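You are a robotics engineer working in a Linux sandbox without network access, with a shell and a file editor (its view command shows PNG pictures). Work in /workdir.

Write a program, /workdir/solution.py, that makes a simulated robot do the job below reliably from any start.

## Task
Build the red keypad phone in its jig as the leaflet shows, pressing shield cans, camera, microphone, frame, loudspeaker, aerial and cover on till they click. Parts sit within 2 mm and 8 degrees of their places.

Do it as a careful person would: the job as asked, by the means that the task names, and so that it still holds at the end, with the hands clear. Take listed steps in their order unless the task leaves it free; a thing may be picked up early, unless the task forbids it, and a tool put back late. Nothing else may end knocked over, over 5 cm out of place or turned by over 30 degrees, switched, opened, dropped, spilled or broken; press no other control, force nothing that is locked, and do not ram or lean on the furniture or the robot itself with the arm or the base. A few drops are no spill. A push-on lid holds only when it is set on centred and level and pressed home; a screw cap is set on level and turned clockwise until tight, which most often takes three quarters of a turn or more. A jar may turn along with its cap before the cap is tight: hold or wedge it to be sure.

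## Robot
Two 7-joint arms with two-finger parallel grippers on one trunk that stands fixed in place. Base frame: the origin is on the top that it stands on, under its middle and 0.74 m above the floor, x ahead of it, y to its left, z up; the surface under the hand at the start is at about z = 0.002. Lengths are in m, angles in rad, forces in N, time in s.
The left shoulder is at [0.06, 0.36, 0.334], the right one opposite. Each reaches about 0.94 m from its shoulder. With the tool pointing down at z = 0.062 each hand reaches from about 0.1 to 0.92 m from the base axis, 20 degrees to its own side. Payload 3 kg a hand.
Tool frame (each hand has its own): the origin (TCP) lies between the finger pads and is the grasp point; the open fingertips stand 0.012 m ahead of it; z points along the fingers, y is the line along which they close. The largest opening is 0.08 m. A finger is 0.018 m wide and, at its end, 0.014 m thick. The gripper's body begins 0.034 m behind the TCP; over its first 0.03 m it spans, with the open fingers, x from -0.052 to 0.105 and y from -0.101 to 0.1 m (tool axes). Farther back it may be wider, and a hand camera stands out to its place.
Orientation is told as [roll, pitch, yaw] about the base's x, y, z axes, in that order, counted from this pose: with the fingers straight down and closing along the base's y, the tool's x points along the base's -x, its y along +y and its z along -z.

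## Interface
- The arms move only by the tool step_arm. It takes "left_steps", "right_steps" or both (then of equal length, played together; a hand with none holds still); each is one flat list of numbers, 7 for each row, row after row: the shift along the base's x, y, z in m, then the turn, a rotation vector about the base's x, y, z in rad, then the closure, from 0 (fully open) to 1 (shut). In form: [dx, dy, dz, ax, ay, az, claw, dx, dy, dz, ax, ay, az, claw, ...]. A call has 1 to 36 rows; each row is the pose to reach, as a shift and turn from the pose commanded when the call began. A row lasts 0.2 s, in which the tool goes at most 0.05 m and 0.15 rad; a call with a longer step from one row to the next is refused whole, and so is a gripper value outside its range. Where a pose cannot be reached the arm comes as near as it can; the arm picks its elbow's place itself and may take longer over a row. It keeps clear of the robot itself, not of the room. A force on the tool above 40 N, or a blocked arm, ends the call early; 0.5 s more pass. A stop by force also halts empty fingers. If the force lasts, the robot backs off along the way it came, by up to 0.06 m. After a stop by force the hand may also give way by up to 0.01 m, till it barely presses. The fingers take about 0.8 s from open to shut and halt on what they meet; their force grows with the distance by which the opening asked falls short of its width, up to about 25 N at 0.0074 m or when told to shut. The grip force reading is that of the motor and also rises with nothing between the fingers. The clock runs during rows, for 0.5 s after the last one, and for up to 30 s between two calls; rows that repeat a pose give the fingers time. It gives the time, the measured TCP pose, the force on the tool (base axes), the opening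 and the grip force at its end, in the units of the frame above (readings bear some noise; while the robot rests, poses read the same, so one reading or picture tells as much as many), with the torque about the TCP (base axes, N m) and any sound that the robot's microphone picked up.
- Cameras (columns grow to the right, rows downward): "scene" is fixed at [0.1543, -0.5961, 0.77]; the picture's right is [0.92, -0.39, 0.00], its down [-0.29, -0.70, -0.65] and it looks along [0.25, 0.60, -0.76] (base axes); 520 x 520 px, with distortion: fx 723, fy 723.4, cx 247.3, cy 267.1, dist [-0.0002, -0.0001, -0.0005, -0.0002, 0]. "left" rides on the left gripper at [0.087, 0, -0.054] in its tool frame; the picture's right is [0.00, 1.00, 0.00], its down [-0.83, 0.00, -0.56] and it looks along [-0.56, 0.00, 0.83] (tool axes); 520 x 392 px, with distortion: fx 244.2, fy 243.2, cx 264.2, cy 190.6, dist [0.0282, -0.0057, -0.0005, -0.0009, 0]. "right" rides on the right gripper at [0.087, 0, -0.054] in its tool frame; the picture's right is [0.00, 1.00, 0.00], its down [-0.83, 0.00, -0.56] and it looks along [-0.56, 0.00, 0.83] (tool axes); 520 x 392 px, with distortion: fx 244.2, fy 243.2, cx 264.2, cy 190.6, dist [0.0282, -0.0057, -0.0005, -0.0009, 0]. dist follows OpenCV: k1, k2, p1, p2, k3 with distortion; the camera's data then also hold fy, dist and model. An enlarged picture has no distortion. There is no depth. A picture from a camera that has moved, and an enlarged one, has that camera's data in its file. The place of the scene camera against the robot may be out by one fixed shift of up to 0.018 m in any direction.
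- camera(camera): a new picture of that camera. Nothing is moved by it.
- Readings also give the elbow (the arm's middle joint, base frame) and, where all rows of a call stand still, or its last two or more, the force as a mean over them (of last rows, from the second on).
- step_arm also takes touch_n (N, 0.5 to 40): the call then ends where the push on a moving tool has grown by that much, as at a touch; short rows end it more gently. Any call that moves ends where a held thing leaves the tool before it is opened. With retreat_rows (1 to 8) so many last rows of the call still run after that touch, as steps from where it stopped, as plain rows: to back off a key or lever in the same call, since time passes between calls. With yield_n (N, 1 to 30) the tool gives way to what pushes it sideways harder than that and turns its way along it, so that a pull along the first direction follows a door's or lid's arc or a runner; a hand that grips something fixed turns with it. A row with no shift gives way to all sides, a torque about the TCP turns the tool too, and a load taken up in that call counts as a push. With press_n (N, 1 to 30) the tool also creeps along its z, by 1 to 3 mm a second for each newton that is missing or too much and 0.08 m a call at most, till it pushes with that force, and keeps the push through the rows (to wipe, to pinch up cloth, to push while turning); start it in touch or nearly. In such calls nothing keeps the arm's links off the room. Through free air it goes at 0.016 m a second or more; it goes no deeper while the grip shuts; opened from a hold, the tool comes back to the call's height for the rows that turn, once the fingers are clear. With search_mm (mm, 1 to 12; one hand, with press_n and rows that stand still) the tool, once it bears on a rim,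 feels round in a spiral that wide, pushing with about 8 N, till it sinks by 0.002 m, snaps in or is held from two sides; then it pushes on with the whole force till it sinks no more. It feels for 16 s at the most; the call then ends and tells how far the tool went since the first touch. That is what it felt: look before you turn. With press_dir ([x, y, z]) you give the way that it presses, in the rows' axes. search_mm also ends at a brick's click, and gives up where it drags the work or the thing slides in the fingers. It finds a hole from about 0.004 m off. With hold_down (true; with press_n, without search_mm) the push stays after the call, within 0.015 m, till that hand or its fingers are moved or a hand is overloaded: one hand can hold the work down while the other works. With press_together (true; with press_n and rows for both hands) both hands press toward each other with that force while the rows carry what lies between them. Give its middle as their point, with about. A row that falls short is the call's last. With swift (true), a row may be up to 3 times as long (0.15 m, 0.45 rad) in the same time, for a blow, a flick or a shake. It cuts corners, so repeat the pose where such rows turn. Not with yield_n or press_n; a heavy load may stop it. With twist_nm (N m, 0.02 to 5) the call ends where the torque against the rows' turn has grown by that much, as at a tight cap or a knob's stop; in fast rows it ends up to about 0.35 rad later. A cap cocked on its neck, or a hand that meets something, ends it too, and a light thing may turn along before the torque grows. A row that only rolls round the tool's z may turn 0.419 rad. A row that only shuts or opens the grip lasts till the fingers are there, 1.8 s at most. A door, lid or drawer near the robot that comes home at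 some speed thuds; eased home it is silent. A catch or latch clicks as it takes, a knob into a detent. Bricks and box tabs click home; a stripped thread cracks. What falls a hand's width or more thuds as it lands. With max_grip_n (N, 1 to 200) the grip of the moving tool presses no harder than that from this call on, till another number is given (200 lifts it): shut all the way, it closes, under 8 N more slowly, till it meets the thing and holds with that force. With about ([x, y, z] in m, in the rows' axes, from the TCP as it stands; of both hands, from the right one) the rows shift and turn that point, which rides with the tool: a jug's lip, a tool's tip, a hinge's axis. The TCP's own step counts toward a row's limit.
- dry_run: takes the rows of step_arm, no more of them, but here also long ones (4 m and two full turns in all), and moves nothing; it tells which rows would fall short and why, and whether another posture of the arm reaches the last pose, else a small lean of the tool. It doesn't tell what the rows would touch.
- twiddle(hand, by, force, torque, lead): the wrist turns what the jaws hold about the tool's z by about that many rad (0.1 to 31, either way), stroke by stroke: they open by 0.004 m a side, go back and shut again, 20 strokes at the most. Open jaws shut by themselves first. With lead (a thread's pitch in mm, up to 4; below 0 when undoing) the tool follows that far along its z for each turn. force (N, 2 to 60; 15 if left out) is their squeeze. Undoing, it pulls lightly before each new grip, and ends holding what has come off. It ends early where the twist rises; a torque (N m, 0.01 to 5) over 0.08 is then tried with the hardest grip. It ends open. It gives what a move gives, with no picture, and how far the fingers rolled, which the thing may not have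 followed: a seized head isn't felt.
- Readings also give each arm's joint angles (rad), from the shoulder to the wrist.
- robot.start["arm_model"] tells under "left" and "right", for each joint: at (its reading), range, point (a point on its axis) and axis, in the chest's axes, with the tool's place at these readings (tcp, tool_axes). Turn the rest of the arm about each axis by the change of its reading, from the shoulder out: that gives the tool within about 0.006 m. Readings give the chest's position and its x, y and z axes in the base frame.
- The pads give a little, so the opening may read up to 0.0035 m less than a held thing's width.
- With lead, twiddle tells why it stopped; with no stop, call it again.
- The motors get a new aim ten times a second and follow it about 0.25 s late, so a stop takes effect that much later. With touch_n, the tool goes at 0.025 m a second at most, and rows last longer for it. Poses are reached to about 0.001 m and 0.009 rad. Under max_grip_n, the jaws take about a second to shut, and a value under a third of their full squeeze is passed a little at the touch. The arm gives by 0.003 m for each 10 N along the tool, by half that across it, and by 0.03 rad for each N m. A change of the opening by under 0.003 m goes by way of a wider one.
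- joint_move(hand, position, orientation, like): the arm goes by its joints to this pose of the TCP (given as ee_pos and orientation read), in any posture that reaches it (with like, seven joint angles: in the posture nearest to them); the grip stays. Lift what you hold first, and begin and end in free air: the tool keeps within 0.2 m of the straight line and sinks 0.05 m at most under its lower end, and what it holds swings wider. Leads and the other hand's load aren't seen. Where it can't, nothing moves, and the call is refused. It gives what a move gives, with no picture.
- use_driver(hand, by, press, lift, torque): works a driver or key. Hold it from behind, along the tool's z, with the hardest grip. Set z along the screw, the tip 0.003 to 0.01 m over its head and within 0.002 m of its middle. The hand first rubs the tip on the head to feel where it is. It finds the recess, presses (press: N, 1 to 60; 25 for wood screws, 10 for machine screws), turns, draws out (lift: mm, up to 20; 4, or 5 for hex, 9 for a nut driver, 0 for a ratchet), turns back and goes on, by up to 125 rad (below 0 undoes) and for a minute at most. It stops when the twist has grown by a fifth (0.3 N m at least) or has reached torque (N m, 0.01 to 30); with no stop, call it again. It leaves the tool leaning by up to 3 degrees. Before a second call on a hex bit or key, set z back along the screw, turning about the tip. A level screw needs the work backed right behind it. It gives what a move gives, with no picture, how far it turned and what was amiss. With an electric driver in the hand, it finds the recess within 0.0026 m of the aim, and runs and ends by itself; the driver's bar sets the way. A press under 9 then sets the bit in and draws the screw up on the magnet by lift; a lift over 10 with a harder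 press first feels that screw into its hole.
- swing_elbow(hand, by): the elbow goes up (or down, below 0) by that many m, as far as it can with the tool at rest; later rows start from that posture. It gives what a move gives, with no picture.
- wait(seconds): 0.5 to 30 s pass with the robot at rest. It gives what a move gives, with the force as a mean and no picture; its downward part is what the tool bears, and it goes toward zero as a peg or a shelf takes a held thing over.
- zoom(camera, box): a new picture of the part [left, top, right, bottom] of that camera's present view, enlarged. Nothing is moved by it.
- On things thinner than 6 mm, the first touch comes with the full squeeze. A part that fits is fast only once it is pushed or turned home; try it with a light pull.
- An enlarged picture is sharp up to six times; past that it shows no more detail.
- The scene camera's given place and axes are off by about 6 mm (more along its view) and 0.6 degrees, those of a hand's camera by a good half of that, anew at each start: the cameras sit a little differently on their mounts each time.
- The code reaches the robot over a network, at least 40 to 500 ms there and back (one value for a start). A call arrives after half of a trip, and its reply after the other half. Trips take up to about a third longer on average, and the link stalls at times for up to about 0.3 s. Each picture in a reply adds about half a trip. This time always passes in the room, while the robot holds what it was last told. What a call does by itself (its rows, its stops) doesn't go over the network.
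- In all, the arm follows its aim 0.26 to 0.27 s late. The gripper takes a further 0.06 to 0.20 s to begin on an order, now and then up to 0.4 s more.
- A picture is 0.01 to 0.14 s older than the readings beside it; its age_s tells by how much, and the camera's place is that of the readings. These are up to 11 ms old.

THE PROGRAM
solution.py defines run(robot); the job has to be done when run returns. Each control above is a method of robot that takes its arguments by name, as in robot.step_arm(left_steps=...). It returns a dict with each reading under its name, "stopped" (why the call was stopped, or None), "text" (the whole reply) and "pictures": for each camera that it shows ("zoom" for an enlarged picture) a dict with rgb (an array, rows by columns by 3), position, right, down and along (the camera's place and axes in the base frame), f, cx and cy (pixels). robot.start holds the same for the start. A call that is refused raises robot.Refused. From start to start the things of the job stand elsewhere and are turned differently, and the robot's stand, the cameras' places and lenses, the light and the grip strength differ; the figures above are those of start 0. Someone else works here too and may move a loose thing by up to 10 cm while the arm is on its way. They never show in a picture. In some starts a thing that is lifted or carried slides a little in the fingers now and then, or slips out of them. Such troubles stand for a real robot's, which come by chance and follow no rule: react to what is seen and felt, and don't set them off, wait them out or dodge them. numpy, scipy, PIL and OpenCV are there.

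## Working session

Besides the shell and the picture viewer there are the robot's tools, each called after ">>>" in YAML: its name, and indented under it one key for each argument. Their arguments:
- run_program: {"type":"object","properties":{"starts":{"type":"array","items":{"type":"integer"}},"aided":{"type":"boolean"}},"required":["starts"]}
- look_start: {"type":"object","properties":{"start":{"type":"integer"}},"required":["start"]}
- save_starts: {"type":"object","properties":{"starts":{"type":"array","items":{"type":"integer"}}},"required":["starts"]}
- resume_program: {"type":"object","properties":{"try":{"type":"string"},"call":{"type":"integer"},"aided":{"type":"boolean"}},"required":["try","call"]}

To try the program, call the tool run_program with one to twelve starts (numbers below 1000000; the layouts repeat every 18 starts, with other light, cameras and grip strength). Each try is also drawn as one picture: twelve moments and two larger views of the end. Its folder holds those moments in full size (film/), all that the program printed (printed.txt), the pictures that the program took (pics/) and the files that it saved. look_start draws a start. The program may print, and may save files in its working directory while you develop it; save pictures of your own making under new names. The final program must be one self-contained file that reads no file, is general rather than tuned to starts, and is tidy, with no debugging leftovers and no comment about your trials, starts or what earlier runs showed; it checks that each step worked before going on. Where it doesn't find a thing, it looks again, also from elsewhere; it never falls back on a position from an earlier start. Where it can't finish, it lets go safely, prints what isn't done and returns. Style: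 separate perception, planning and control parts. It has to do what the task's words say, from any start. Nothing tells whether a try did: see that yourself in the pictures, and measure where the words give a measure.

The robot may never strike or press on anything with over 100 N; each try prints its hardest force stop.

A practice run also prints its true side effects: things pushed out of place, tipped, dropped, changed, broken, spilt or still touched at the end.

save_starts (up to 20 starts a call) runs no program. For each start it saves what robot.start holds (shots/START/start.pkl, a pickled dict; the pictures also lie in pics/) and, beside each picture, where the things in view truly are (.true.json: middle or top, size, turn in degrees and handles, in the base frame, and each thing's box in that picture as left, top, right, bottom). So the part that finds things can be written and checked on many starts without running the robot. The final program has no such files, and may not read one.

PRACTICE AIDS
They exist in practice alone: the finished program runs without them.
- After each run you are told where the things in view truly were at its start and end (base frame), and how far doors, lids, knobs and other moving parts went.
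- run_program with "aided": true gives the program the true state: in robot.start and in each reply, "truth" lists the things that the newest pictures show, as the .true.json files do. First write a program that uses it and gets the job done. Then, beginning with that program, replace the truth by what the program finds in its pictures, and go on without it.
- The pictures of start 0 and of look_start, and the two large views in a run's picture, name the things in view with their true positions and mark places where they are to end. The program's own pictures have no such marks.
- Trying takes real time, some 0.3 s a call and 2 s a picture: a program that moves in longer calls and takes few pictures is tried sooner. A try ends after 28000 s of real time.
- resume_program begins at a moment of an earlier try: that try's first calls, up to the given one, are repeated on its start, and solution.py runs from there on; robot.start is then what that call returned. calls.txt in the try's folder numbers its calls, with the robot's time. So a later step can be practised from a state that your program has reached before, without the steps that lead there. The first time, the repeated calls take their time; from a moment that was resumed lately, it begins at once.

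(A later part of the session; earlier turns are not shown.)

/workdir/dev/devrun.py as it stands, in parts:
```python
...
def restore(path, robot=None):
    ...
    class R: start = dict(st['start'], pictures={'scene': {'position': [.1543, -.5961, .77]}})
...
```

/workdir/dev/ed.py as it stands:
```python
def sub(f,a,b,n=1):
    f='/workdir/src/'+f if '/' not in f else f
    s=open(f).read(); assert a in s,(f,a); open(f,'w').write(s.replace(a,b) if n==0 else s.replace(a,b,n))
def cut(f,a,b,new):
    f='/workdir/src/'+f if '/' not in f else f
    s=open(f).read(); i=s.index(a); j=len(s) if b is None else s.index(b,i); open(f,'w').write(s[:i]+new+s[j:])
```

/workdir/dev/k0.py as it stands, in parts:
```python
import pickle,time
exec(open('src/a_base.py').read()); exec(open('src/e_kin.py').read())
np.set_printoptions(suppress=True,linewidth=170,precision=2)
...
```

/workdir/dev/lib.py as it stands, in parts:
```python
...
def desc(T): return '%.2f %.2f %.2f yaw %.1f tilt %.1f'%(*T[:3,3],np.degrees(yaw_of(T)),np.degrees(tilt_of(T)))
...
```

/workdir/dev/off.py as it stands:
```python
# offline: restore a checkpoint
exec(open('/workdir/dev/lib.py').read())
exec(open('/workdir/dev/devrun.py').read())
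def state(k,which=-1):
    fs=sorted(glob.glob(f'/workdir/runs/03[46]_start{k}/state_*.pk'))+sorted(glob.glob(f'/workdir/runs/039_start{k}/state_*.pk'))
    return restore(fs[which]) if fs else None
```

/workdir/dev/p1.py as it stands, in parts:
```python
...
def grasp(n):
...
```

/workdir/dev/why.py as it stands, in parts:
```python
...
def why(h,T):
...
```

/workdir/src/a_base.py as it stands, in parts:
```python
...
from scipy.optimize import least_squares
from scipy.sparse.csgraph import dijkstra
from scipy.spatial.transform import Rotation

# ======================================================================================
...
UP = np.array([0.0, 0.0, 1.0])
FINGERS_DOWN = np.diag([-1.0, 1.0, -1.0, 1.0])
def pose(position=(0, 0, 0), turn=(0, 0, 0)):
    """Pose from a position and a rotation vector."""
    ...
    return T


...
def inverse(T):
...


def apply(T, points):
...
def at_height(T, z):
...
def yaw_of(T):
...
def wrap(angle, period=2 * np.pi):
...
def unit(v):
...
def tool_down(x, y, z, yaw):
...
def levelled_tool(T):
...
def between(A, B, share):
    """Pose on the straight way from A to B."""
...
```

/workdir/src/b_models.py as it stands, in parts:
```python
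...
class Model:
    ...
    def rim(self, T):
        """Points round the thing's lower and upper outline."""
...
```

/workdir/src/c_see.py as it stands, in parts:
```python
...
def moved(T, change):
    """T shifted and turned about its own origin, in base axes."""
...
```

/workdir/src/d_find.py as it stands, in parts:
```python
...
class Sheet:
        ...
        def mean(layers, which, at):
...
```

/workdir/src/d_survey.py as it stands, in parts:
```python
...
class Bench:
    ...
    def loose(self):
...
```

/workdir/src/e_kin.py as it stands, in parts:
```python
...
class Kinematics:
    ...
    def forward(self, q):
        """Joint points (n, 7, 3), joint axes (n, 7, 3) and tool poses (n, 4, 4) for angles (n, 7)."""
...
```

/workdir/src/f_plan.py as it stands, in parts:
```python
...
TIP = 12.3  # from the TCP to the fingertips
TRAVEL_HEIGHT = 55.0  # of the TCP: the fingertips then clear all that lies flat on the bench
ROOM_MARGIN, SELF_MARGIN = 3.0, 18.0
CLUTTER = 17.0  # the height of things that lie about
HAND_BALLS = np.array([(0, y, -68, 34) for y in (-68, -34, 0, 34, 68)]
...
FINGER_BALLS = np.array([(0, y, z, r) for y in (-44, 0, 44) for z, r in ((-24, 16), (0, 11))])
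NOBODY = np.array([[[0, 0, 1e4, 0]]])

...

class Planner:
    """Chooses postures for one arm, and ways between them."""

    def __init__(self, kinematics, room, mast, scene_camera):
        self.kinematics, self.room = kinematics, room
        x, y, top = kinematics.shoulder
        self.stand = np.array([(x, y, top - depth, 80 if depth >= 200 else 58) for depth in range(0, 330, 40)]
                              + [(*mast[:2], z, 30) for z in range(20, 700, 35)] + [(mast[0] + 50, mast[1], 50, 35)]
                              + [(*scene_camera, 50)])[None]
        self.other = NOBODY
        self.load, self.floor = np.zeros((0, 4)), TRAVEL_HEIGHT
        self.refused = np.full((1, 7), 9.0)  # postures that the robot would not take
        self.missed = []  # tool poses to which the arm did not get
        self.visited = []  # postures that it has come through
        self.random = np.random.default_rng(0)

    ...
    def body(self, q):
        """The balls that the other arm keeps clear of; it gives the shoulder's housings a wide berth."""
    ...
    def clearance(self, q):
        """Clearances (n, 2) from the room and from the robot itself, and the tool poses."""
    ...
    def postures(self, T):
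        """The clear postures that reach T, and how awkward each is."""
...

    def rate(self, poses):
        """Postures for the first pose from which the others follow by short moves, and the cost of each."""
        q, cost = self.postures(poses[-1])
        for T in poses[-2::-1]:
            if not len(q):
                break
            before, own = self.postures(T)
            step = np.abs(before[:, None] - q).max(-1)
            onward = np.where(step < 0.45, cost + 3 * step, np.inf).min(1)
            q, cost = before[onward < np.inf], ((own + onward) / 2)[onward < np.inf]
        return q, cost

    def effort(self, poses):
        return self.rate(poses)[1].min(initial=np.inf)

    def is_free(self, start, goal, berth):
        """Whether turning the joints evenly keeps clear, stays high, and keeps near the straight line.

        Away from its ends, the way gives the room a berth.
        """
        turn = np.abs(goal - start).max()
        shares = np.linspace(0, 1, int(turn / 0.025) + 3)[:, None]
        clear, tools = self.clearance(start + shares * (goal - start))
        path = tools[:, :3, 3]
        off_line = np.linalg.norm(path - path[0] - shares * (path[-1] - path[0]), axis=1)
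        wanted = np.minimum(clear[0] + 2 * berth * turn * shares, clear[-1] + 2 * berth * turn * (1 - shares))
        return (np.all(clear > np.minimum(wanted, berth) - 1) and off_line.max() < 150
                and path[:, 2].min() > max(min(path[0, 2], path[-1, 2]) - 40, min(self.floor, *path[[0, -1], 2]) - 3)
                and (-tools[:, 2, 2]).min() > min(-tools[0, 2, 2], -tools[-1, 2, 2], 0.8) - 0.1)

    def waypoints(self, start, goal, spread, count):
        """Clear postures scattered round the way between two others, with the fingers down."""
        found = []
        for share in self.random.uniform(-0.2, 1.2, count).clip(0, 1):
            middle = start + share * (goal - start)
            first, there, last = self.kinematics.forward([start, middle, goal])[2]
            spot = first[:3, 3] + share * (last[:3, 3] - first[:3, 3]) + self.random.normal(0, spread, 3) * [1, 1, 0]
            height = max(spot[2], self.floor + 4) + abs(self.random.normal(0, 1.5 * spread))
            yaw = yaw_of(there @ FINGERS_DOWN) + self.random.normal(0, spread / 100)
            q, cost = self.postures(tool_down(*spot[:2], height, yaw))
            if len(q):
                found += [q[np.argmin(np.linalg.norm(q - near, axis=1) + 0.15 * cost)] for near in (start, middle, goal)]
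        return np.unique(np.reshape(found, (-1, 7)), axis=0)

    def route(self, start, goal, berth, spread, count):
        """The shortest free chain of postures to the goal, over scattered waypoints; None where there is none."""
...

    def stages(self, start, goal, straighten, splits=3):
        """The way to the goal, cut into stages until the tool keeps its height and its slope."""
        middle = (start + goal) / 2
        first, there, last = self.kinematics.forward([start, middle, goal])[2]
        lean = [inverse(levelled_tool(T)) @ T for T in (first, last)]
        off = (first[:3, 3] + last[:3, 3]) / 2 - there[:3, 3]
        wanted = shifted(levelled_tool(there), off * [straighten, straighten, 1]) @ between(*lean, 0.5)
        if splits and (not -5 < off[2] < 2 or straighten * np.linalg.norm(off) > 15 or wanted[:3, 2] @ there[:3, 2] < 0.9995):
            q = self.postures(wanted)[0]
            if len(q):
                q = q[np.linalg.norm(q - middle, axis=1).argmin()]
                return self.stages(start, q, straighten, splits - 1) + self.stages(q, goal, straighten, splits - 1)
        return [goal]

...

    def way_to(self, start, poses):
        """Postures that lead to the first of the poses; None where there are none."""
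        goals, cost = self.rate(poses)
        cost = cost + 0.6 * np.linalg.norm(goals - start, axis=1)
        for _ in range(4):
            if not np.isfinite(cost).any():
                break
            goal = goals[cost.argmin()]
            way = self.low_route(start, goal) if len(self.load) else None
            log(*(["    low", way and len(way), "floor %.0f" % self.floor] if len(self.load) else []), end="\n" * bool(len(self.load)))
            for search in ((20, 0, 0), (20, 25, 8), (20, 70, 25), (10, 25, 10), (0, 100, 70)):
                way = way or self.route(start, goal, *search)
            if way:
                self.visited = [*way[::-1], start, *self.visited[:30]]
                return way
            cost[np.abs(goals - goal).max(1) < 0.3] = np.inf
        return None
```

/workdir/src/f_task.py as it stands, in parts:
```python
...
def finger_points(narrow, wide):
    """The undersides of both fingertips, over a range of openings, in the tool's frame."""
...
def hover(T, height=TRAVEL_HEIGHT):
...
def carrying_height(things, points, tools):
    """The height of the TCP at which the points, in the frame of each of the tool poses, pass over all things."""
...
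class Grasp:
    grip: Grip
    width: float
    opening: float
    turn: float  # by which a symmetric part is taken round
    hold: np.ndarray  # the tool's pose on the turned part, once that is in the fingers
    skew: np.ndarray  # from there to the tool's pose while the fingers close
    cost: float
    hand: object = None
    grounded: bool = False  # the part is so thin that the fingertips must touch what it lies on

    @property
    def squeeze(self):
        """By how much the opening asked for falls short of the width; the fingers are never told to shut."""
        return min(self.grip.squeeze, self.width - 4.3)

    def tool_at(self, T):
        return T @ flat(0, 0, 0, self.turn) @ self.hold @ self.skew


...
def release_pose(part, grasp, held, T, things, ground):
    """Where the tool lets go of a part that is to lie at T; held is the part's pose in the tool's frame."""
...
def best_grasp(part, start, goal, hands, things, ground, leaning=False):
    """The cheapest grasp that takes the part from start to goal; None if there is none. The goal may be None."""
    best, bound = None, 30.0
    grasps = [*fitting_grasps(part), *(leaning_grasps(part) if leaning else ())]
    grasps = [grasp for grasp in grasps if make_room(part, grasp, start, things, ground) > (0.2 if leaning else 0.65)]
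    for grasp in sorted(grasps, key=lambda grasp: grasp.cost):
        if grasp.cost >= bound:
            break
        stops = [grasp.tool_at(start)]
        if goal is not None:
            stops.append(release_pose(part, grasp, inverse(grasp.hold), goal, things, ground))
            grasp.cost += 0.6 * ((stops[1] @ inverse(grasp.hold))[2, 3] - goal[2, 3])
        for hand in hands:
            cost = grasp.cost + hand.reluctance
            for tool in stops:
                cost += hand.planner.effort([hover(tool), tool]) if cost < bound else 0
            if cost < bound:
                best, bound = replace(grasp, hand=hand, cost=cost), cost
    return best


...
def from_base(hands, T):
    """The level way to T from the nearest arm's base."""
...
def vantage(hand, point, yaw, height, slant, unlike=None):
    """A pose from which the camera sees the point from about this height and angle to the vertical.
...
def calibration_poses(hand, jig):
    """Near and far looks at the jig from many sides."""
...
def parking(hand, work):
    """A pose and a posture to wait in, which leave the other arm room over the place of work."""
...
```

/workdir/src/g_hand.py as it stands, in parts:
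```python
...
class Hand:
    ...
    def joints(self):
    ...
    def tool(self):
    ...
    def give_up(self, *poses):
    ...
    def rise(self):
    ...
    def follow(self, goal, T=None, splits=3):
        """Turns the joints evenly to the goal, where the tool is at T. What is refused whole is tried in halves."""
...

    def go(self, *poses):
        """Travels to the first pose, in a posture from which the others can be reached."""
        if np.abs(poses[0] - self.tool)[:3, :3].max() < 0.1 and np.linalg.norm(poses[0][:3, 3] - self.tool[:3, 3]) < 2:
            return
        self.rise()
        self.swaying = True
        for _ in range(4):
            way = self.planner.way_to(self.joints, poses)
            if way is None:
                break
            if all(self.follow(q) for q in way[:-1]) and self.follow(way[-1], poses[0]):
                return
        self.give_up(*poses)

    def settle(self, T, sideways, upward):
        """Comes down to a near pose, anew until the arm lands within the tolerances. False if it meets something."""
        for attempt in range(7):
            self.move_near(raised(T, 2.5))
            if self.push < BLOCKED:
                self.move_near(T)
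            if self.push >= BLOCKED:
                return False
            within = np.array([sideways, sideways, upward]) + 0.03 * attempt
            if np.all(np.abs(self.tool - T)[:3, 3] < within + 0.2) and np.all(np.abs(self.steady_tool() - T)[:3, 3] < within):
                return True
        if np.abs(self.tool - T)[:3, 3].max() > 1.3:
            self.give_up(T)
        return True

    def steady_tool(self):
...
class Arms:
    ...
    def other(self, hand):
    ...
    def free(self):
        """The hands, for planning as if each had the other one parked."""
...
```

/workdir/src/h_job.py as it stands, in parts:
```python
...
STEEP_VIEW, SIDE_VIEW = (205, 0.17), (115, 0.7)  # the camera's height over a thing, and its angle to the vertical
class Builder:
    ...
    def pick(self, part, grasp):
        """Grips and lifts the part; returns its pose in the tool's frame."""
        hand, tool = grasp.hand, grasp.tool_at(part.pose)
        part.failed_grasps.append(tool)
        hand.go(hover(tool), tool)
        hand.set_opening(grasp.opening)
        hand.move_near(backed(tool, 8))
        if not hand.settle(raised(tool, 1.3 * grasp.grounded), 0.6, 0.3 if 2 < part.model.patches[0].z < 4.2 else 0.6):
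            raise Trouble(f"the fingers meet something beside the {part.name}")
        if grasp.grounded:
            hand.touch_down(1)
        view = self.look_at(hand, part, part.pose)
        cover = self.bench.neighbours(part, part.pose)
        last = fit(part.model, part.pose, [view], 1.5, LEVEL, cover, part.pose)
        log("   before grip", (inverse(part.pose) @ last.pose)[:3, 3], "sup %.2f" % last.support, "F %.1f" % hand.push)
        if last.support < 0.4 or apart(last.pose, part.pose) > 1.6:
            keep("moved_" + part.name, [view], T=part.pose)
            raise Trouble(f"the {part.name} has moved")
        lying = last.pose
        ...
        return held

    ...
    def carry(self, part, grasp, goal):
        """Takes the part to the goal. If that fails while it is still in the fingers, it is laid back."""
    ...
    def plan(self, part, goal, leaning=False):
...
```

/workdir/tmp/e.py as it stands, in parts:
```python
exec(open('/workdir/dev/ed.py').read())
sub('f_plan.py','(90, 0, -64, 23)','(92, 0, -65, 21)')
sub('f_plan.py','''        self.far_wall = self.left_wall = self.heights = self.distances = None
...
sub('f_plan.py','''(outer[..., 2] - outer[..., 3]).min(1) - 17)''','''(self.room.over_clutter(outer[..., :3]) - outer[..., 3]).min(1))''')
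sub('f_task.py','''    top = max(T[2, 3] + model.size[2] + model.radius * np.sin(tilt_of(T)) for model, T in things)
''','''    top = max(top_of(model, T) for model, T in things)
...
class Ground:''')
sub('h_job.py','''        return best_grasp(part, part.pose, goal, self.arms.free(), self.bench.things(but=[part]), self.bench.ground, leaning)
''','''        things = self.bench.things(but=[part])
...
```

```bash
cd /workdir && cat > tmp/t11.py <<'E'
# carry routes at checkpoints: pick posture -> place posture
exec(open('/workdir/dev/off.py').read())
_log=log
def log(*a,**k): pass
def carry_case(f,verbose=True):
    b=restore(f); p=b.bench.loose()[0]
    if p.pose is None or p.placed: return
    g=b.plan(p,p.mouth)
    if not g: return
    h=g.hand; P=h.planner; o=b.arms.other(h); P.other=o.planner.body(b.arms.parking[o][1]); tool=g.tool_at(p.pose)
    way=P.way_to(h.joints,(hover(tool),tool))
    if not way: _log(f,'no way'); return
    things=b.bench.things(but=[p]); held=inverse(g.hold); rel=release_pose(p,g,held,p.mouth,things,b.bench.ground)
    load=np.vstack([p.model.rim(held)[::4],finger_points(g.width,g.width)[::40]]); P.carry(load,carrying_height(things,load,(tool,rel)))
    q,_=P.postures(at_height(tool,P.floor)); q0=q[np.linalg.norm(q-way[-1],axis=1).argmin()]
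    w=P.way_to(q0,(hover(rel,P.floor),rel))
    if not w: _log(f,'no carry'); return
    qs=np.vstack([np.linspace(a,c,30) for a,c in zip([q0,*w],w)]); T=P.kinematics.forward(qs)[2]
    low=np.array([apply(t,load)[:,2].min() for t in T])
    if verbose or T[:,2,3].max()>80 or low.min()<low[0]-6: _log(f.split('runs/')[1],p.name,h.side,'zmax %.0f low %.0f..(%.0f) tilt %.0f'%(T[:,2,3].max(),low.min(),low[0],np.degrees(np.arccos(-T[:,2,2].max(initial=-1,where=True)*0+(-T[:,2,2]).min()))),len(w),q0.round(1),w[-1].round(1))
if __name__=='__main__':
    for d in sys.argv[1:]:
        for f in sorted(glob.glob(f'/workdir/runs/{d}/state_*.pk')): carry_case(f,False)
E
sed -i "s/np.degrees(np.arccos(-T\[:,2,2\].max(initial=-1,where=True)\*0+(-T\[:,2,2\]).min()))/np.degrees(np.arccos((-T[:,2,2]).min()))/" tmp/t11.py; (time python tmp/t11.py 054_start25 054_start20) > tmp/o1.txt 2>&1 & (python tmp/t11.py 054_start19 054_start14 054_start18) > tmp/o2.txt 2>&1; wait; cat tmp/o1.txt tmp/o2.txt
```

```text
054_start25/state_0114.pk front shell left zmax 62 low 14..(24) tilt 11 2 [-0.7  0.4 -0.   2.4  0.   0.3 -0.8] [ 0.2  0.4 -0.6  2.7 -2.1 -0.2 -1.5]
054_start25/state_0463.pk large shield can left zmax 119 low 26..(26) tilt 1 2 [ 1.3  0.2  0.1  2.9  2.8 -0.   0.7] [-0.7  0.4  0.6  2.6  2.3 -0.3 -2.4]
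054_start25/state_0617.pk inner frame left zmax 49 low 17..(29) tilt 10 2 [-0.6  0.3  0.   2.8 -0.   0.1 -1.8] [ 0.3  0.4 -0.7  2.7 -2.1 -0.3 -1.5]
054_start25/state_0985.pk battery left zmax 80 low 28..(33) tilt 12 2 [ 0.4  0.3 -0.   2.7  0.1  0.2 -1. ] [ 0.2  0.3 -0.7  2.8 -2.1 -0.2 -1.5]
054_start25/state_1002.pk battery left zmax 80 low 29..(33) tilt 13 2 [ 0.7  0.3 -0.3  2.7  0.4  0.2  1.9] [ 0.2  0.3 -0.7  2.8 -2.1 -0.2  1.7]
054_start25/state_1039.pk back cover left zmax 74 low 25..(33) tilt 10 2 [-0.   0.2  0.   2.8 -0.   0.2 -1.6] [ 0.3  0.4 -0.8  2.7 -2.2 -0.3 -1.4]

real	1m0.089s
user	0m56.440s
sys	0m2.431s
054_start18/state_0115.pk front shell left zmax 105 low 24..(24) tilt 0 2 [ 0.1  0.4 -0.   2.4  0.   0.3 -0.4] [ 0.9  0.3  0.   2.6 -0.   0.2  0.9]
```

```bash
cd /workdir && for k in 047_start4 054_start22 047_start7 054_start25 040_start12; do echo $k $(grep -c "plan .*('right'" runs/$k/printed.txt) $(grep -c "plan .*('left'" runs/$k/printed.txt); grep calibrated runs/$k/printed.txt | cut -c1-100; done; grep "plan .*('right'" runs/054_start22/printed.txt runs/047_start4/printed.txt runs/040_start12/printed.txt| cut -c1-170; cat > tmp/t12.py <<'E'
exec(open('/workdir/dev/off.py').read()); exec(open('/workdir/dev/why.py').read())
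b=restore('runs/054_start25/state_0114.pk'); L,R=b.arms.hands
print(L.joints,desc(L.tool)); print(R.joints,desc(R.tool))
P=R.planner; P.other=L.planner.body(L.joints); print(P.clearance(R.joints[None])[0]); T=b.arms.parking[R][0]; print(desc(T), b.arms.parking[R][1])
for i in range(3):
    t=time.time(); w=P.way_to(R.joints,[T]); print(w and np.array(w).round(1),time.time()-t)
for h in (L,R): print([ '%.1f'%h.planner.effort([T]) for T in calibration_poses(h,b.bench.jig)])
E
python tmp/t12.py
```

```text
047_start4 0 45
calibrated left 10 ('264.93 370.10 2.00 yaw -90.1 tilt 0.0', 'sup 0.79') [ 1.16 -1.89 -3.66] [-1.22 
calibrated right 5 ('264.87 370.85 2.00 yaw -90.6 tilt 0.0', 'sup 0.77') [-1.56  1.2  -2.66] [ 3.44 
054_start22 0 44
calibrated left 10 ('265.14 370.02 2.00 yaw -90.0 tilt 0.0', 'sup 0.79') [ 4.87  2.7  -0.9 ] [-1.88 
calibrated right 4 ('265.19 370.19 2.00 yaw -90.2 tilt 0.0', 'sup 0.79') [-2.63  0.52  2.67] [5.31 1
047_start7 0 17
calibrated left 11 ('315.06 420.19 2.00 yaw -89.9 tilt 0.0', 'sup 0.78') [3.27 2.42 0.14] [3.63 1.86
calibrated right 6 ('314.75 420.25 2.00 yaw -89.8 tilt 0.0', 'sup 0.79') [1.77 0.21 2.66] [ 1.88 -0.
054_start25 0 61
calibrated left 11 ('315.06 420.03 2.00 yaw -90.1 tilt 0.0', 'sup 0.80') [ 2.09  3.1  -6.54] [ 3.16 
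calibrated right 5 ('314.78 420.02 2.00 yaw -89.8 tilt 0.0', 'sup 0.77') [ 1.95  0.71 -1.49] [10.42 
040_start12 23 17
calibrated left 11 ('314.95 320.20 2.00 yaw -90.0 tilt 0.0', 'sup 0.77') [ 0.65  1.77 -1.38] [-0.95 
calibrated right 11 ('314.97 319.94 2.00 yaw -90.1 tilt 0.0', 'sup 0.77') [-2.59 -2.85  5.83] [-2.2 
runs/040_start12/printed.txt:  plan earpiece 339.73 245.51 13.10 yaw -85.9 tilt 0.0 direct ('right', 0, 'cost 7.1 open 20 turn 0', '0.00 -4.80 12.90 yaw 90.0 tilt 0.0')
runs/040_start12/printed.txt:  plan earpiece 340.55 245.30 13.10 yaw -86.2 tilt 0.0 direct ('right', 0, 'cost 5.6 open 20 turn 0', '0.00 -4.80 12.90 yaw 90.0 tilt 0.0')
runs/040_start12/printed.txt:  plan microphone 293.44 246.42 13.10 yaw -86.0 tilt 0.0 direct ('right', 0, 'cost 7.0 open 12 turn 0', '0.00 5.00 12.30 yaw -90.0 tilt 0.0')
runs/040_start12/printed.txt:  plan microphone 293.45 246.23 13.10 yaw -86.2 tilt 0.0 direct ('right', 0, 'cost 5.5 open 12 turn 0', '0.00 5.00 12.30 yaw -90.0 tilt 0.0')
runs/040_start12/printed.txt:  plan microphone 261.92 306.56 19.41 yaw -83.0 tilt 0.0 direct ('right', 0, 'cost 15.1 open 12 turn 270', '0.00 5.00 12.59 yaw -90.0 tilt 0.
runs/040_start12/printed.txt:  plan camera 348.89 109.05 13.10 yaw -85.3 tilt 0.0 direct ('right', 0, 'cost 2.1 open 13 turn 0', '0.00 0.00 13.30 yaw 90.0 tilt 0.0')
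runs/040_start12/printed.txt:  plan camera 349.01 109.38 13.10 yaw -86.1 tilt 0.0 direct ('right', 0, 'cost 2.1 open 13 turn 0', '0.00 0.00 13.30 yaw 90.0 tilt 0.0')
runs/040_start12/printed.txt:  plan aerial 250.37 179.09 13.10 yaw -86.3 tilt 0.0 direct ('right', 0, 'cost 7.2 open 45 turn 0', '0.00 0.00 13.90 yaw -90.0 tilt 0.0')
runs/040_start12/printed.txt:  plan aerial 250.22 179.18 13.48 yaw -86.4 tilt 2.0 direct ('right', 0, 'cost 5.8 open 45 turn 0', '0.00 0.00 13.90 yaw -90.0 tilt 0.0')
runs/040_start12/printed.txt:  plan vibration motor 300.21 150.15 13.10 yaw -86.4 tilt 0.0 direct ('right', 1, 'cost 2.8 open 15 turn 0', '0.00 0.00 12.70 yaw 180.0 tilt 
runs/040_start12/printed.txt:  plan vibration motor 300.12 150.70 13.10 yaw -86.4 tilt 0.0 direct ('right', 1, 'cost 2.8 open 15 turn 0', '0.00 0.00 12.70 yaw 180.0 tilt 
runs/040_start12/printed.txt:  plan loudspeaker 297.03 199.94 13.10 yaw -86.4 tilt 0.0 direct ('right', 1, 'cost 2.3 open 29 turn 0', '0.00 0.00 13.90 yaw 180.0 tilt 0.0'
runs/040_start12/printed.txt:  plan loudspeaker 296.82 200.31 13.10 yaw -86.4 tilt 0.0 direct ('right', 1, 'cost 2.3 open 29 turn 0', '0.00 0.00 13.90 yaw 180.0 tilt 0.0'
runs/040_start12/printed.txt:  plan SIM card 254.47 115.21 13.10 yaw -86.2 tilt 0.0 direct ('right', 1, 'cost 5.9 open 30 turn 0', '0.00 0.00 11.10 yaw 180.0 tilt 0.0')
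runs/040_start12/printed.txt:  plan SIM card 254.14 115.78 13.10 yaw -86.5 tilt 0.0 direct ('right', 1, 'cost 5.9 open 30 turn 0', '0.00 0.00 11.10 yaw 180.0 tilt 0.0')
runs/040_start12/printed.txt:  plan torch 245.88 241.35 13.10 yaw -86.1 tilt 0.0 direct ('right', 0, 'cost 1.8 open 15 turn 0', '0.00 0.00 15.10 yaw -90.0 tilt 0.0')
runs/040_start12/printed.txt:  plan torch 245.72 240.75 13.10 yaw -84.7 tilt 0.0 direct ('right', 0, 'cost 1.9 open 15 turn 0', '0.00 0.00 15.10 yaw 90.0 tilt 0.0')
runs/040_start12/printed.txt:  plan earphone jack 302.31 106.91 13.10 yaw -85.3 tilt 0.0 direct ('right', 0, 'cost 1.2 open 12 turn 0', '0.00 0.00 14.80 yaw 90.0 tilt 0.0
runs/040_start12/printed.txt:  plan earphone jack 302.77 106.52 13.10 yaw -86.0 tilt 0.0 direct ('right', 0, 'cost 1.3 open 12 turn 0', '0.00 0.00 14.80 yaw 90.0 tilt 0.0
runs/040_start12/printed.txt:  plan battery 429.36 95.44 2.00 yaw -30.2 tilt 0.0 direct ('right', 0, 'cost 3.2 open 45 turn 0', '0.00 0.00 15.60 yaw -90.0 tilt 0.0')
runs/040_start12/printed.txt:  plan battery 429.12 95.47 2.00 yaw -30.3 tilt 0.0 direct ('right', 0, 'cost 3.2 open 45 turn 0', '0.00 0.00 15.60 yaw -90.0 tilt 0.0')
runs/040_start12/printed.txt:  plan back cover 453.58 258.84 2.00 yaw 5.5 tilt 0.0 direct ('right', 0, 'cost 5.1 open 80 turn 0', '-10.50 0.00 16.30 yaw 90.0 tilt 0.0')
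runs/040_start12/printed.txt:  plan back cover 453.70 258.69 2.00 yaw 5.5 tilt 0.0 direct ('right', 0, 'cost 5.1 open 80 turn 0', '-10.50 0.00 16.30 yaw 90.0 tilt 0.0')
[-0.26 -0.64  0.    1.97  0.    1.81  0.  ] 368.10 442.90 600.40 yaw 105.0 tilt 179.8
[ 0.83  1.2   0.95  0.96 -0.9   1.33 -2.16] 273.30 390.50 153.00 yaw 178.3 tilt 179.8
[[14.3  20.52]]
337.17 -519.98 430.00 yaw 0.0 tilt 180.0 [-0.52 -0.77 -0.    2.5   0.    1.41 -0.  ]
[[ 0.1 -0.1  0.7  2.   0.1  1.2 -2.4]
 [-0.5 -0.8 -0.   2.5  0.   1.4 -0. ]] 0.42223262786865234
[[ 0.1 -0.1  0.7  2.   0.1  1.2 -2.4]
 [-0.5 -0.8 -0.   2.5  0.   1.4 -0. ]] 0.1580827236175537
[[ 0.1 -0.1  0.7  2.   0.1  1.2 -2.4]
 [-0.5 -0.8 -0.   2.5  0.   1.4 -0. ]] 0.1444380283355713
['1.5', '5.2', '1.5', '5.0', '1.5', '2.7', '1.5', '5.0', '1.5', '5.2', '1.5']
['2.8', '3.1', '5.1', '2.8', '0.5', '0.3', '7.4', '3.8']
```

```bash
cd /workdir && cat > tmp/e1.py <<'E'
exec(open('dev/ed.py').read())
sub('a_base.py','from scipy.sparse.csgraph import dijkstra\n','from scipy.sparse.csgraph import dijkstra\nfrom scipy.spatial import cKDTree\n')
sub('f_plan.py','NOBODY = ','FINGER_CORNERS = np.array([(x, y, TIP) for x in (-9, 9) for y in (-54, 54)])\nNOBODY = ')
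cut('f_plan.py','    def is_free(','    def waypoints(','''    def is_free(self, start, goal, berth):
        """Whether turning the joints evenly keeps clear, stays high, and keeps near the straight line.

        Away from its ends, the way gives the room a berth.
        """
        turn = np.abs(goal - start).max()
        shares = np.linspace(0, 1, int(turn / 0.025) + 3)[:, None]
        clear, tools = self.clearance(start + shares * (goal - start))
        path = tools[:, :3, 3]
        lowest = path[:, 2] + (tools[:, 2, :3] @ (self.load[:, :3] if len(self.load) else FINGER_CORNERS).T).min(1)
        off_line = np.linalg.norm(path - path[0] - shares * (path[-1] - path[0]), axis=1)
        wanted = np.minimum(clear[0] + 2 * berth * turn * shares, clear[-1] + 2 * berth * turn * (1 - shares))
        return (np.all(clear > np.minimum(wanted, berth) - 1) and off_line.max() < 150
                and path[:, 2].min() > min(path[[0, -1], 2]) - 40 and lowest.min() > min(*lowest[[0, -1]], TRAVEL_HEIGHT - TIP) - 2.5
                and (-tools[:, 2, 2]).min() > min(-tools[0, 2, 2], -tools[-1, 2, 2], 0.8) - 0.1)

    def is_even(self, start, goal):
        """Whether turning the joints evenly keeps the tool's height and slope."""
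        shares = np.linspace(0, 1, 7)[:, None]
        levels = self.kinematics.forward(start + shares * (goal - start))[2][:, 2]
        return np.all(np.abs(levels - levels[0] - shares * (levels[-1] - levels[0])) < [0.03, 0.03, 0.03, 7])

''')
cut('f_plan.py','    def stages(','\x00' if False else '    def way_to(','''    def even_route(self, start, goals, cost, detours):
        """A way to the best of the goals on which a load stays low and level; None where there is none."""
        first, last = self.kinematics.forward([start, goals[0]])[2]
        found = [self.postures(T) for detour in detours for T in track(first, last, *detour)]
        nodes = np.vstack([start, goals, *(q for q, _ in found)])
        awkward = np.concatenate([[0], cost, *(own for _, own in found)])
        tree = cKDTree(nodes)
        steps = tree.sparse_distance_matrix(tree, 0.38, output_type="coo_matrix")
        steps.data = (steps.data + 0.01) * (1 + np.minimum(awkward[steps.col], 12) / 4)
        total, before = dijkstra(steps, indices=0, return_predecessors=True)
        total = total[1:len(goals) + 1] + 1.5 * cost
        if np.isinf(total.min()):
            return None
        chain = [1 + total.argmin()]
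        while chain[-1]:
            chain.append(before[chain[-1]])
        way = [nodes[chain.pop()]]
        while chain:
            onward = (i for i, q in enumerate(nodes[chain]) if self.is_even(way[-1], q)
                      and self.is_free(way[-1], q, 12 * (i < len(chain) - 2)))
            i = next(onward, None)
            if i is None:
                return None
            way.append(nodes[chain[i]])
            del chain[i:]
        return way[1:]

''')
cut('f_plan.py','    def way_to(',None,'''    def way_to(self, start, poses):
        """Postures that lead to the first of the poses; None where there are none."""
        goals, cost = self.rate(poses)
        if len(self.load) and len(goals):
            for detours in ([(0, False)], list(itertools.product((0, 0.25, -0.25), (False, True)))):
                way = self.even_route(start, goals, cost, detours)
                log("    low", way and len(way), "floor %.0f" % self.floor)
                if way:
                    return way
        cost = cost + 0.6 * np.linalg.norm(goals - start, axis=1)
        for _ in range(4):
            if not np.isfinite(cost).any():
                break
            goal = goals[cost.argmin()]
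            for search in ((20, 0, 0), (20, 25, 8), (20, 70, 25), (10, 25, 10), (0, 100, 70)):
                way = self.route(start, goal, *search)
                if way:
                    return way
            cost[np.abs(goals - goal).max(1) < 0.3] = np.inf
        return None


''')
sub('f_plan.py','class Planner:','''def track(first, last, bow, long_way):
    """Tool poses from the first to the last. The line bows out sideways; the turn about the vertical may go the long way."""
    start, end = (levelled_tool(T) for T in (first, last))
    turn, line = wrap(yaw_of(end @ FINGERS_DOWN) - yaw_of(start @ FINGERS_DOWN)), (end - start)[:3, 3]
    turn -= 2 * np.pi * np.sign(turn) * long_way
    for share in np.linspace(0, 1, int(np.linalg.norm(line) / 45 + abs(turn) / 0.3) + 2):
        T = moved(start, np.r_[share * line + bow * np.sin(np.pi * share) * np.cross(UP, line), share * turn * UP])
        yield T @ between(inverse(start) @ first, inverse(end) @ last, share)


class Planner:''')
sub('f_plan.py','        self.visited = []  # postures that it has come through\n','        self.visited = []  # postures that it has come through, the latest first\n')
sub('g_hand.py','''        self.rise()
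        self.swaying = True
        for _ in range(4):
            way = self.planner.way_to(self.joints, poses)
            if way is None:
                break
            if all(self.follow(q) for q in way[:-1]) and self.follow(way[-1], poses[0]):
                return
        self.give_up(*poses)
''','''        self.rise()
        self.swaying = True
        for _ in range(4):
            way = self.planner.way_to(self.joints, poses)
            if way is None and not self.back_out(poses):
                break
            if way and all(self.travel(q, poses[0] if q is way[-1] else None) for q in way):
                return
        self.give_up(*poses)

    def travel(self, goal, T):
        before = self.joints
        arrived = self.follow(goal, T)
        if np.abs(self.joints - before).max() > 0.05:
            self.planner.visited = [before, *self.planner.visited[:30]]
        return arrived

    def back_out(self, poses):
        """Where no way leads on to poses that can be reached, an empty hand goes a step back along the way it came."""
        planner = self.planner
        if len(planner.load) or not planner.visited or np.isinf(planner.effort(poses)):
            return False
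        log("   back out")
        return self.follow(planner.visited.pop(0))
''')
E
python tmp/e1.py; cat > tmp/t11.py <<'E'
# carry routes at checkpoints: views -> pick posture -> place posture
exec(open('/workdir/dev/off.py').read())
_log=log
def log(*a,**k): pass
def carry_case(f,verbose=True):
    b=restore(f); p=b.bench.loose()[0]
    if p.pose is None or p.placed: return
    g=b.plan(p,p.mouth)
    if not g: return
    h=g.hand; P=h.planner; o=b.arms.other(h); P.other=o.planner.body(b.arms.parking[o][1]); tool=g.tool_at(p.pose); q=h.joints
    for poses in [[vantage(h,p.pose[:3,3],yaw_of(tool@FINGERS_DOWN),*v)] for v in (STEEP_VIEW,SIDE_VIEW)]+[(hover(tool),tool)]:
        way=P.way_to(q,poses)
        if not way: _log(f,'no way'); return
        q=way[-1]
    things=b.bench.things(but=[p]); held=inverse(g.hold); rel=release_pose(p,g,held,p.mouth,things,b.bench.ground)
    load=np.vstack([p.model.rim(held)[::4],finger_points(g.width,g.width)[::40]]); P.carry(load,carrying_height(things,load,(tool,rel)))
    q,_=P.postures(at_height(tool,P.floor)); q0=q[np.linalg.norm(q-way[-1],axis=1).argmin()]
    t=time.time(); w=P.way_to(q0,(hover(rel,P.floor),rel)); t=time.time()-t
    if not w: _log(f,'no carry'); return
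    qs=np.vstack([np.linspace(a,c,30) for a,c in zip([q0,*w],w)]); T=P.kinematics.forward(qs)[2]
    low=np.array([apply(t,load)[:,2].min() for t in T]); stat.append((len(w),t))
    if verbose or T[:,2,3].max()>70 or low.min()<low[0]-3 or len(w)>4: _log(f.split('runs/')[1],p.name,h.side,'zmax %.0f low %.0f..(%.0f) tilt %.0f t %.1f'%(T[:,2,3].max(),low.min(),low[0],np.degrees(np.arccos((-T[:,2,2]).min())),t),len(w),q0.round(1),w[-1].round(1))
stat=[]
if __name__=='__main__':
    for d in sys.argv[1:]:
        for f in sorted(glob.glob(f'/workdir/runs/{d}/state_*.pk')): carry_case(f,False)
    _log(len(stat),np.mean(stat,0),np.max(stat,0))
E
(python tmp/t11.py 054_start25 054_start20) > tmp/o1.txt 2>&1 & (python tmp/t11.py 054_start19 054_start22) > tmp/o2.txt 2>&1; wait; cat tmp/o1.txt tmp/o2.txt
```

```text
054_start20/state_0836.pk earphone jack right zmax 108 low 31..(33) tilt 23 t 2.6 2 [ 0.6  0.4  0.5  2.5  2.5 -0.3 -1.5] [ 1.   0.6 -0.   2.1  0.   0.5  1. ]
40 [1.3  0.59] [4.   3.55]
054_start19/state_0180.pk display left zmax 96 low 23..(24) tilt 14 t 3.4 2 [ 1.2  0.3 -0.4  2.7 -2.5 -0.2  1.2] [ 0.9  0.3  0.   2.6 -0.   0.2 -0.7]
054_start19/state_0626.pk camera right zmax 71 low 26..(26) tilt 21 t 3.2 2 [ 0.1  0.5  0.4  2.4  2.6 -0.3  1. ] [ 0.9  0.4 -0.   2.4  0.   0.3 -2.3]
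054_start19/state_0968.pk earphone jack right zmax 106 low 32..(33) tilt 19 t 3.0 2 [ 0.1  0.4  0.5  2.6  2.5 -0.3  1.2] [ 0.9  0.4  0.   2.4 -0.   0.3 -2.2]
054_start19/state_1004.pk battery right zmax 190 low 33..(33) tilt 22 t 4.7 2 [ 1.7  0.4 -0.6  2.6 -2.4 -0.3  0.5] [ 1.   0.3 -0.   2.5  0.   0.3  1. ]
054_start22/state_1014.pk battery left zmax 79 low 33..(33) tilt 15 t 3.3 3 [ 0.6  0.4 -0.   2.5  0.   0.3 -2.2] [ 0.   0.2 -0.3  2.9 -2.7 -0.1 -0.7]
34 [1.5  1.29] [4.   4.73]
```

```bash
cd /workdir && cat > tmp/t13.py <<'E'
exec(open('/workdir/dev/off.py').read())
b=restore('runs/054_start19/state_0626.pk'); R=b.arms.hands[1]; P=R.planner; K=P.kinematics; b.arms.free()
print(K.limits.T)
T=K.forward(np.array([0.1,0.5,0.4,2.4,2.6,-0.3,1.]))[2][0]; T=levelled_tool(T); print(desc(T@FINGERS_DOWN),np.linalg.norm(from_base([R],T)))
for r in (280,320,360):
    T=tool_down(60+r,-360,45,0); q=K.postures(T,40); c=P.clearance(q)[0]
    print(r); print(np.c_[q,c.min(1)].round(1)[q[:,1]>0])
E
python tmp/t13.py
```

```text
[[-2.86 -1.73 -2.86  0.1  -2.86 -0.58 -3.65]
 [ 2.86  1.73  2.86  3.04  2.86  3.12  2.08]]
360.89 -231.82 24.43 yaw 178.5 tilt 0.0 326.88753191152256
280
[[ -1.1   0.3   0.8   2.9  -1.3   0.2   0.9 -56.1]
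 [ -0.7   0.2   0.4   2.9  -1.1   0.1   0.8 -66.7]
 [ -0.4   0.1   0.1   3.   -0.9   0.    0.6 -65.9]
 [ -0.2   0.1  -0.    3.   -0.7  -0.    0.5 -52.7]
 [ -0.1   0.1  -0.1   3.   -0.4  -0.    0.3 -61.3]
 [  0.1   0.1   0.1   3.    0.4  -0.   -0.3 -30.6]
 [  0.2   0.1   0.    3.    0.7  -0.   -0.5 -30.6]
 [  0.4   0.1  -0.1   3.    0.9   0.   -0.6 -30.6]
 [  0.7   0.2  -0.4   3.    1.1   0.1  -0.8 -30.6]
 [  1.1   0.3  -0.8   2.9   1.3   0.2  -0.9 -30.6]
 [  0.2   0.4  -0.3   2.5  -2.7  -0.3  -3.6 -47.2]
 [  0.5   0.4  -0.7   2.6  -2.2  -0.3   2.  -66.4]
 [  0.6   0.4  -0.9   2.7  -2.   -0.4   1.9 -56.5]
 [  0.8   0.5  -1.    2.7  -1.9  -0.4   1.7 -45.4]
 [ -2.    1.4   1.3   2.9  -1.8   1.3   0.9 -56.1]
 [  2.    1.4  -1.3   2.9   1.8   1.3  -0.9 -69.2]
 [ -0.8   0.5   1.    2.7   1.9  -0.4  -1.7 -30.6]
 [ -0.6   0.4   0.9   2.7   2.   -0.4  -1.9 -30.6]
 [ -0.5   0.4   0.7   2.6   2.2  -0.3  -2.  -30.6]
 [ -0.4   0.4   0.6   2.6   2.3  -0.3  -2.2 -30.6]
 [ -0.3   0.4   0.5   2.6   2.5  -0.3  -2.4 -30.6]
 [ -0.3   0.4   0.4   2.6   2.6  -0.3  -2.5 -30.6]
 [ -0.2   0.4   0.3   2.5   2.7  -0.3  -2.7 -30.6]]
320
[[ -1.3   0.4   1.    2.8  -1.3   0.4   0.9 -53. ]
 [ -1.    0.3   0.7   2.8  -1.1   0.2   0.8 -40.8]
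 [ -0.7   0.2   0.4   2.9  -0.9   0.1   0.6 -34.7]
 [ -0.4   0.2   0.3   2.9  -0.7   0.1   0.5 -37. ]
 [ -0.3   0.2   0.1   2.9  -0.4   0.1   0.3 -32.4]
 [ -0.1   0.2   0.1   2.9  -0.2   0.    0.2 -35.9]
 [ -0.    0.2   0.    2.9  -0.    0.    0.  -44. ]
 [  0.1   0.2  -0.1   2.9   0.2   0.   -0.2 -52.9]
 [  0.3   0.2  -0.1   2.9   0.4   0.1  -0.3 -46. ]
 [  0.4   0.2  -0.3   2.9   0.7   0.1  -0.5 -32.1]
 [  0.7   0.2  -0.4   2.9   0.9   0.1  -0.6 -32.1]
 [  1.    0.3  -0.7   2.8   1.1   0.2  -0.8 -32.1]
 [  1.3   0.4  -1.    2.8   1.3   0.4  -0.9 -32.1]
 [  0.2   0.4  -0.2   2.4  -2.9  -0.3  -3.5 -32.1]
 [  0.2   0.4  -0.3   2.4  -2.7  -0.3  -3.6 -32.1]
 [  0.6   0.5  -0.8   2.5  -2.1  -0.5   2.  -59.6]
 [  0.8   0.6  -1.    2.6  -1.9  -0.5   1.9 -69.6]
 [ -1.9   1.5   1.3   2.8  -1.8   1.4   0.9 -60.2]
 [  1.9   1.5  -1.3   2.8   1.8   1.4  -0.9 -65.3]
 [ -0.8   0.6   1.    2.6   1.9  -0.5  -1.9 -32.1]
 [ -0.6   0.5   0.8   2.5   2.1  -0.5  -2.  -32.1]
 [ -0.5   0.5   0.7   2.5   2.3  -0.4  -2.2 -32.1]
 [ -0.4   0.5   0.6   2.5   2.4  -0.4  -2.4 -32.1]
 [ -0.3   0.4   0.5   2.4   2.6  -0.4  -2.5 -32.1]
 [ -0.2   0.4   0.3   2.4   2.7  -0.3  -2.7 -32.1]
 [ -0.2   0.4   0.2   2.4   2.9  -0.3  -2.8 -32.1]]
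360
[[ -1.4   0.7   1.1   2.7  -1.4   0.6   0.9 -53.3]
 [ -1.1   0.4   0.8   2.7  -1.1   0.3   0.8 -55.7]
 [ -0.8   0.3   0.6   2.8  -0.9   0.2   0.6 -58.7]
 [ -0.5   0.3   0.4   2.8  -0.6   0.2   0.5 -51.1]
 [ -0.3   0.2   0.2   2.8  -0.4   0.1   0.3 -38.8]
 [ -0.2   0.2   0.1   2.8  -0.2   0.1   0.2 -29.2]
 [ -0.    0.2   0.    2.8  -0.    0.1   0.  -29.2]
 [  0.2   0.2  -0.1   2.8   0.2   0.1  -0.2 -29.2]
 [  0.3   0.2  -0.2   2.8   0.4   0.1  -0.3 -29.2]
 [  0.5   0.3  -0.4   2.8   0.6   0.2  -0.5 -29.2]
 [  0.8   0.3  -0.6   2.8   0.9   0.2  -0.6 -29.2]
 [  1.1   0.4  -0.8   2.7   1.1   0.3  -0.8 -29.2]
 [  1.4   0.7  -1.1   2.7   1.4   0.6  -0.9 -29.2]
 [  0.2   0.5  -0.2   2.3  -2.8  -0.4  -3.5 -37.3]
 [  0.3   0.5  -0.4   2.3  -2.7  -0.4  -3.6 -32.9]
 [ -1.7   1.5   1.3   2.7  -1.8   1.4   0.9 -60.4]
 [  1.7   1.5  -1.3   2.7   1.8   1.4  -0.9 -34. ]
 [ -0.6   0.6   0.8   2.4   2.2  -0.5  -2.2 -29.2]
 [ -0.5   0.6   0.6   2.3   2.4  -0.5  -2.4 -29.2]
 [ -0.4   0.5   0.5   2.3   2.5  -0.4  -2.5 -29.2]
 [ -0.3   0.5   0.4   2.3   2.7  -0.4  -2.7 -29.2]
 [ -0.2   0.5   0.2   2.3   2.8  -0.4  -2.8 -29.2]]
```

```bash
cd /workdir && cat > tmp/e1.py <<'E'
exec(open('dev/ed.py').read())
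cut('f_plan.py','def track(','class Planner:','''def track(first, last, bow, long_way):
    """Tool poses from the first to the last. The line's middle is shifted by the bow; the turn may go the long way round."""
    start, end = (levelled_tool(T) for T in (first, last))
    turn, line = wrap(yaw_of(end @ FINGERS_DOWN) - yaw_of(start @ FINGERS_DOWN)), (end - start)[:3, 3]
    turn -= 2 * np.pi * np.sign(turn) * long_way
    for share in np.linspace(0, 1, int((np.linalg.norm(line) + 2 * np.linalg.norm(bow)) / 40 + abs(turn) / 0.3) + 2):
        T = moved(start, np.r_[share * line + np.sin(np.pi * share) * bow, share * turn * UP])
        yield T @ between(inverse(start) @ first, inverse(end) @ last, share)


''')
sub('f_plan.py','''    def even_route(self, start, goals, cost, detours):
        """A way to the best of the goals on which a load stays low and level; None where there is none."""
        first, last = self.kinematics.forward([start, goals[0]])[2]
        found = [self.postures(T) for detour in detours for T in track(first, last, *detour)]
''','''    def even_route(self, start, goals, cost, roundabout):
        """A way to the best of the goals on which a load stays low and level; None where there is none.

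        A roundabout one may pass where the forearm stands upright, as only there can the wrist turn over.
        """
        first, last = self.kinematics.forward([start, goals[0]])[2]
        middle = ((first + last)[:3, 3] / 2 - self.kinematics.shoulder) * [1, 1, 0]
        bows = [share * unit(middle) - middle for share in (UPRIGHT_FOREARM - 30, UPRIGHT_FOREARM + 20)] + [60 * unit(middle)]
        detours = itertools.product([np.zeros(3), *bows], (False, True)) if roundabout else [(np.zeros(3), False)]
        found = [self.postures(T) for detour in detours for T in track(first, last, *detour)]
''')
sub('f_plan.py','''            for detours in ([(0, False)], list(itertools.product((0, 0.25, -0.25), (False, True)))):
                way = self.even_route(start, goals, cost, detours)
''','''            for roundabout in (False, True):
                way = self.even_route(start, goals, cost, roundabout)
''')
sub('f_plan.py','CLUTTER = ','UPRIGHT_FOREARM = 240.0  # about this far from the shoulder\nCLUTTER = ')
E
python tmp/e1.py; cat > tmp/t14.py <<'E'
exec(open('/workdir/tmp/t11.py').read().split("if __name__")[0])
for f in ['054_start20/state_0836','054_start19/state_0180','054_start19/state_0626','054_start19/state_0968','054_start19/state_1004','054_start22/state_1014']: carry_case('/workdir/runs/'+f+'.pk')
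E
python tmp/t14.py
```

```text
054_start20/state_0836.pk earphone jack right zmax 108 low 31..(33) tilt 23 t 5.4 2 [ 0.6  0.4  0.5  2.5  2.5 -0.3 -1.5] [ 1.   0.6 -0.   2.1  0.   0.5  1. ]
054_start19/state_0180.pk display left zmax 40 low 23..(24) tilt 2 t 5.0 3 [ 1.2  0.3 -0.4  2.7 -2.5 -0.2  1.2] [ 0.9  0.3  0.   2.6 -0.   0.2 -0.7]
054_start19/state_0626.pk camera right zmax 41 low 24..(26) tilt 2 t 4.7 5 [ 0.1  0.5  0.4  2.4  2.6 -0.3  1. ] [ 0.9  0.4 -0.   2.4  0.   0.3 -2.3]
054_start19/state_0968.pk earphone jack right zmax 106 low 32..(33) tilt 19 t 5.2 2 [ 0.1  0.4  0.5  2.6  2.5 -0.3  1.2] [ 0.9  0.4  0.   2.4 -0.   0.3 -2.2]
054_start19/state_1004.pk battery right zmax 190 low 33..(33) tilt 22 t 6.7 2 [ 1.7  0.4 -0.6  2.6 -2.4 -0.3  0.5] [ 1.   0.3 -0.   2.5  0.   0.3  1. ]
054_start22/state_1014.pk battery left zmax 79 low 33..(33) tilt 15 t 5.2 3 [ 0.6  0.4 -0.   2.5  0.   0.3 -2.2] [ 0.   0.2 -0.3  2.9 -2.7 -0.1 -0.7]
```

```bash
cd /workdir && cat > tmp/e1.py <<'E'
exec(open('dev/ed.py').read())
sub('f_plan.py','''    def rate(self, poses):
        """Postures for the first pose from which the others follow by short moves, and the cost of each."""
''','''    def rate(self, poses, then=()):
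        """Postures for the first pose from which the others follow by short moves, and the cost of each.

        The cost includes that of the poses to which a load then goes, best without the wrist turning over.
        """
''')
sub('f_plan.py','''        return q, cost

    def effort(self, poses):
        return self.rate(poses)[1].min(initial=np.inf)
''','''        if len(q) and len(then):
            later, own = self.rate(then)
            cost = cost + (own + 2.5 * np.maximum(np.abs(q[:, None, 4] - later[:, 4]) - 1.2, 0)).min(1, initial=np.inf)
        return q, cost

    def effort(self, poses, then=()):
        return self.rate(poses, then)[1].min(initial=np.inf)
''')
sub('f_plan.py','''    def way_to(self, start, poses):''','''    def way_to(self, start, poses, then=()):''')
sub('f_plan.py','goals, cost = self.rate(poses)\n        if len(self.load)','goals, cost = self.rate(poses, then)\n        if len(self.load)')
sub('f_task.py','''        stops = [grasp.tool_at(start)]
        if goal is not None:
            stops.append(release_pose(part, grasp, inverse(grasp.hold), goal, things, ground))
            grasp.cost += 0.6 * ((stops[1] @ inverse(grasp.hold))[2, 3] - goal[2, 3])
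        for hand in hands:
            cost = grasp.cost + hand.reluctance
            for tool in stops:
                cost += hand.planner.effort([hover(tool), tool]) if cost < bound else 0
            if cost < bound:
''','''        tool = grasp.tool_at(start)
        if goal is not None:
            release = release_pose(part, grasp, inverse(grasp.hold), goal, things, ground)
            grasp.onward = hover(release), release
            grasp.cost += 0.6 * ((release @ inverse(grasp.hold))[2, 3] - goal[2, 3])
        for hand in hands:
            cost = grasp.cost + hand.reluctance
            cost += hand.planner.effort([hover(tool), tool], grasp.onward) if cost < bound else 0
            if cost < bound:
''')
sub('f_task.py','    hand: object = None\n','    hand: object = None\n    onward: tuple = ()  # the tool poses over and at the goal\n')
sub('g_hand.py','def go(self, *poses):','def go(self, *poses, then=()):')
sub('g_hand.py','way = self.planner.way_to(self.joints, poses)','way = self.planner.way_to(self.joints, poses, then)')
sub('h_job.py','hand.go(hover(tool), tool)\n','hand.go(hover(tool), tool, then=grasp.onward)\n')
sub('/workdir/tmp/t11.py','way=P.way_to(q,poses)','way=P.way_to(q,poses,g.onward if len(poses)>1 else ())')
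E
python tmp/e1.py; (python tmp/t11.py 054_start25 054_start20 047_start13) > tmp/o1.txt 2>&1 & (python tmp/t11.py 054_start19 054_start22) > tmp/o2.txt 2>&1; wait; cat tmp/o1.txt tmp/o2.txt
```

```text
054_start25/state_1163.pk back cover left zmax 64 low 34..(34) tilt 15 t 4.7 5 [-0.4  0.1  0.2  2.7 -0.5  0.5 -2.6] [ 1.6  0.4 -1.4  3.   1.4  0.4  2. ]
047_start13/state_0857.pk battery right zmax 101 low 33..(33) tilt 18 t 5.5 2 [ 1.3  0.2 -0.3  2.9 -2.6 -0.1 -0.4] [ 1.   0.3 -0.   2.6  0.   0.3  1. ]
58 [1.34 0.69] [5.   6.58]
054_start19/state_1004.pk battery right zmax 107 low 30..(33) tilt 17 t 5.0 2 [ 1.8  0.4 -0.8  2.7 -2.2 -0.3  0.3] [ 1.   0.3 -0.   2.5  0.   0.3  1. ]
054_start22/state_1014.pk battery left zmax 79 low 33..(33) tilt 15 t 5.4 3 [ 0.8  0.4 -0.2  2.5  0.2  0.3 -2.4] [ 0.   0.2 -0.3  2.9 -2.7 -0.1 -0.7]
34 [1.5  1.31] [4.   6.03]
```

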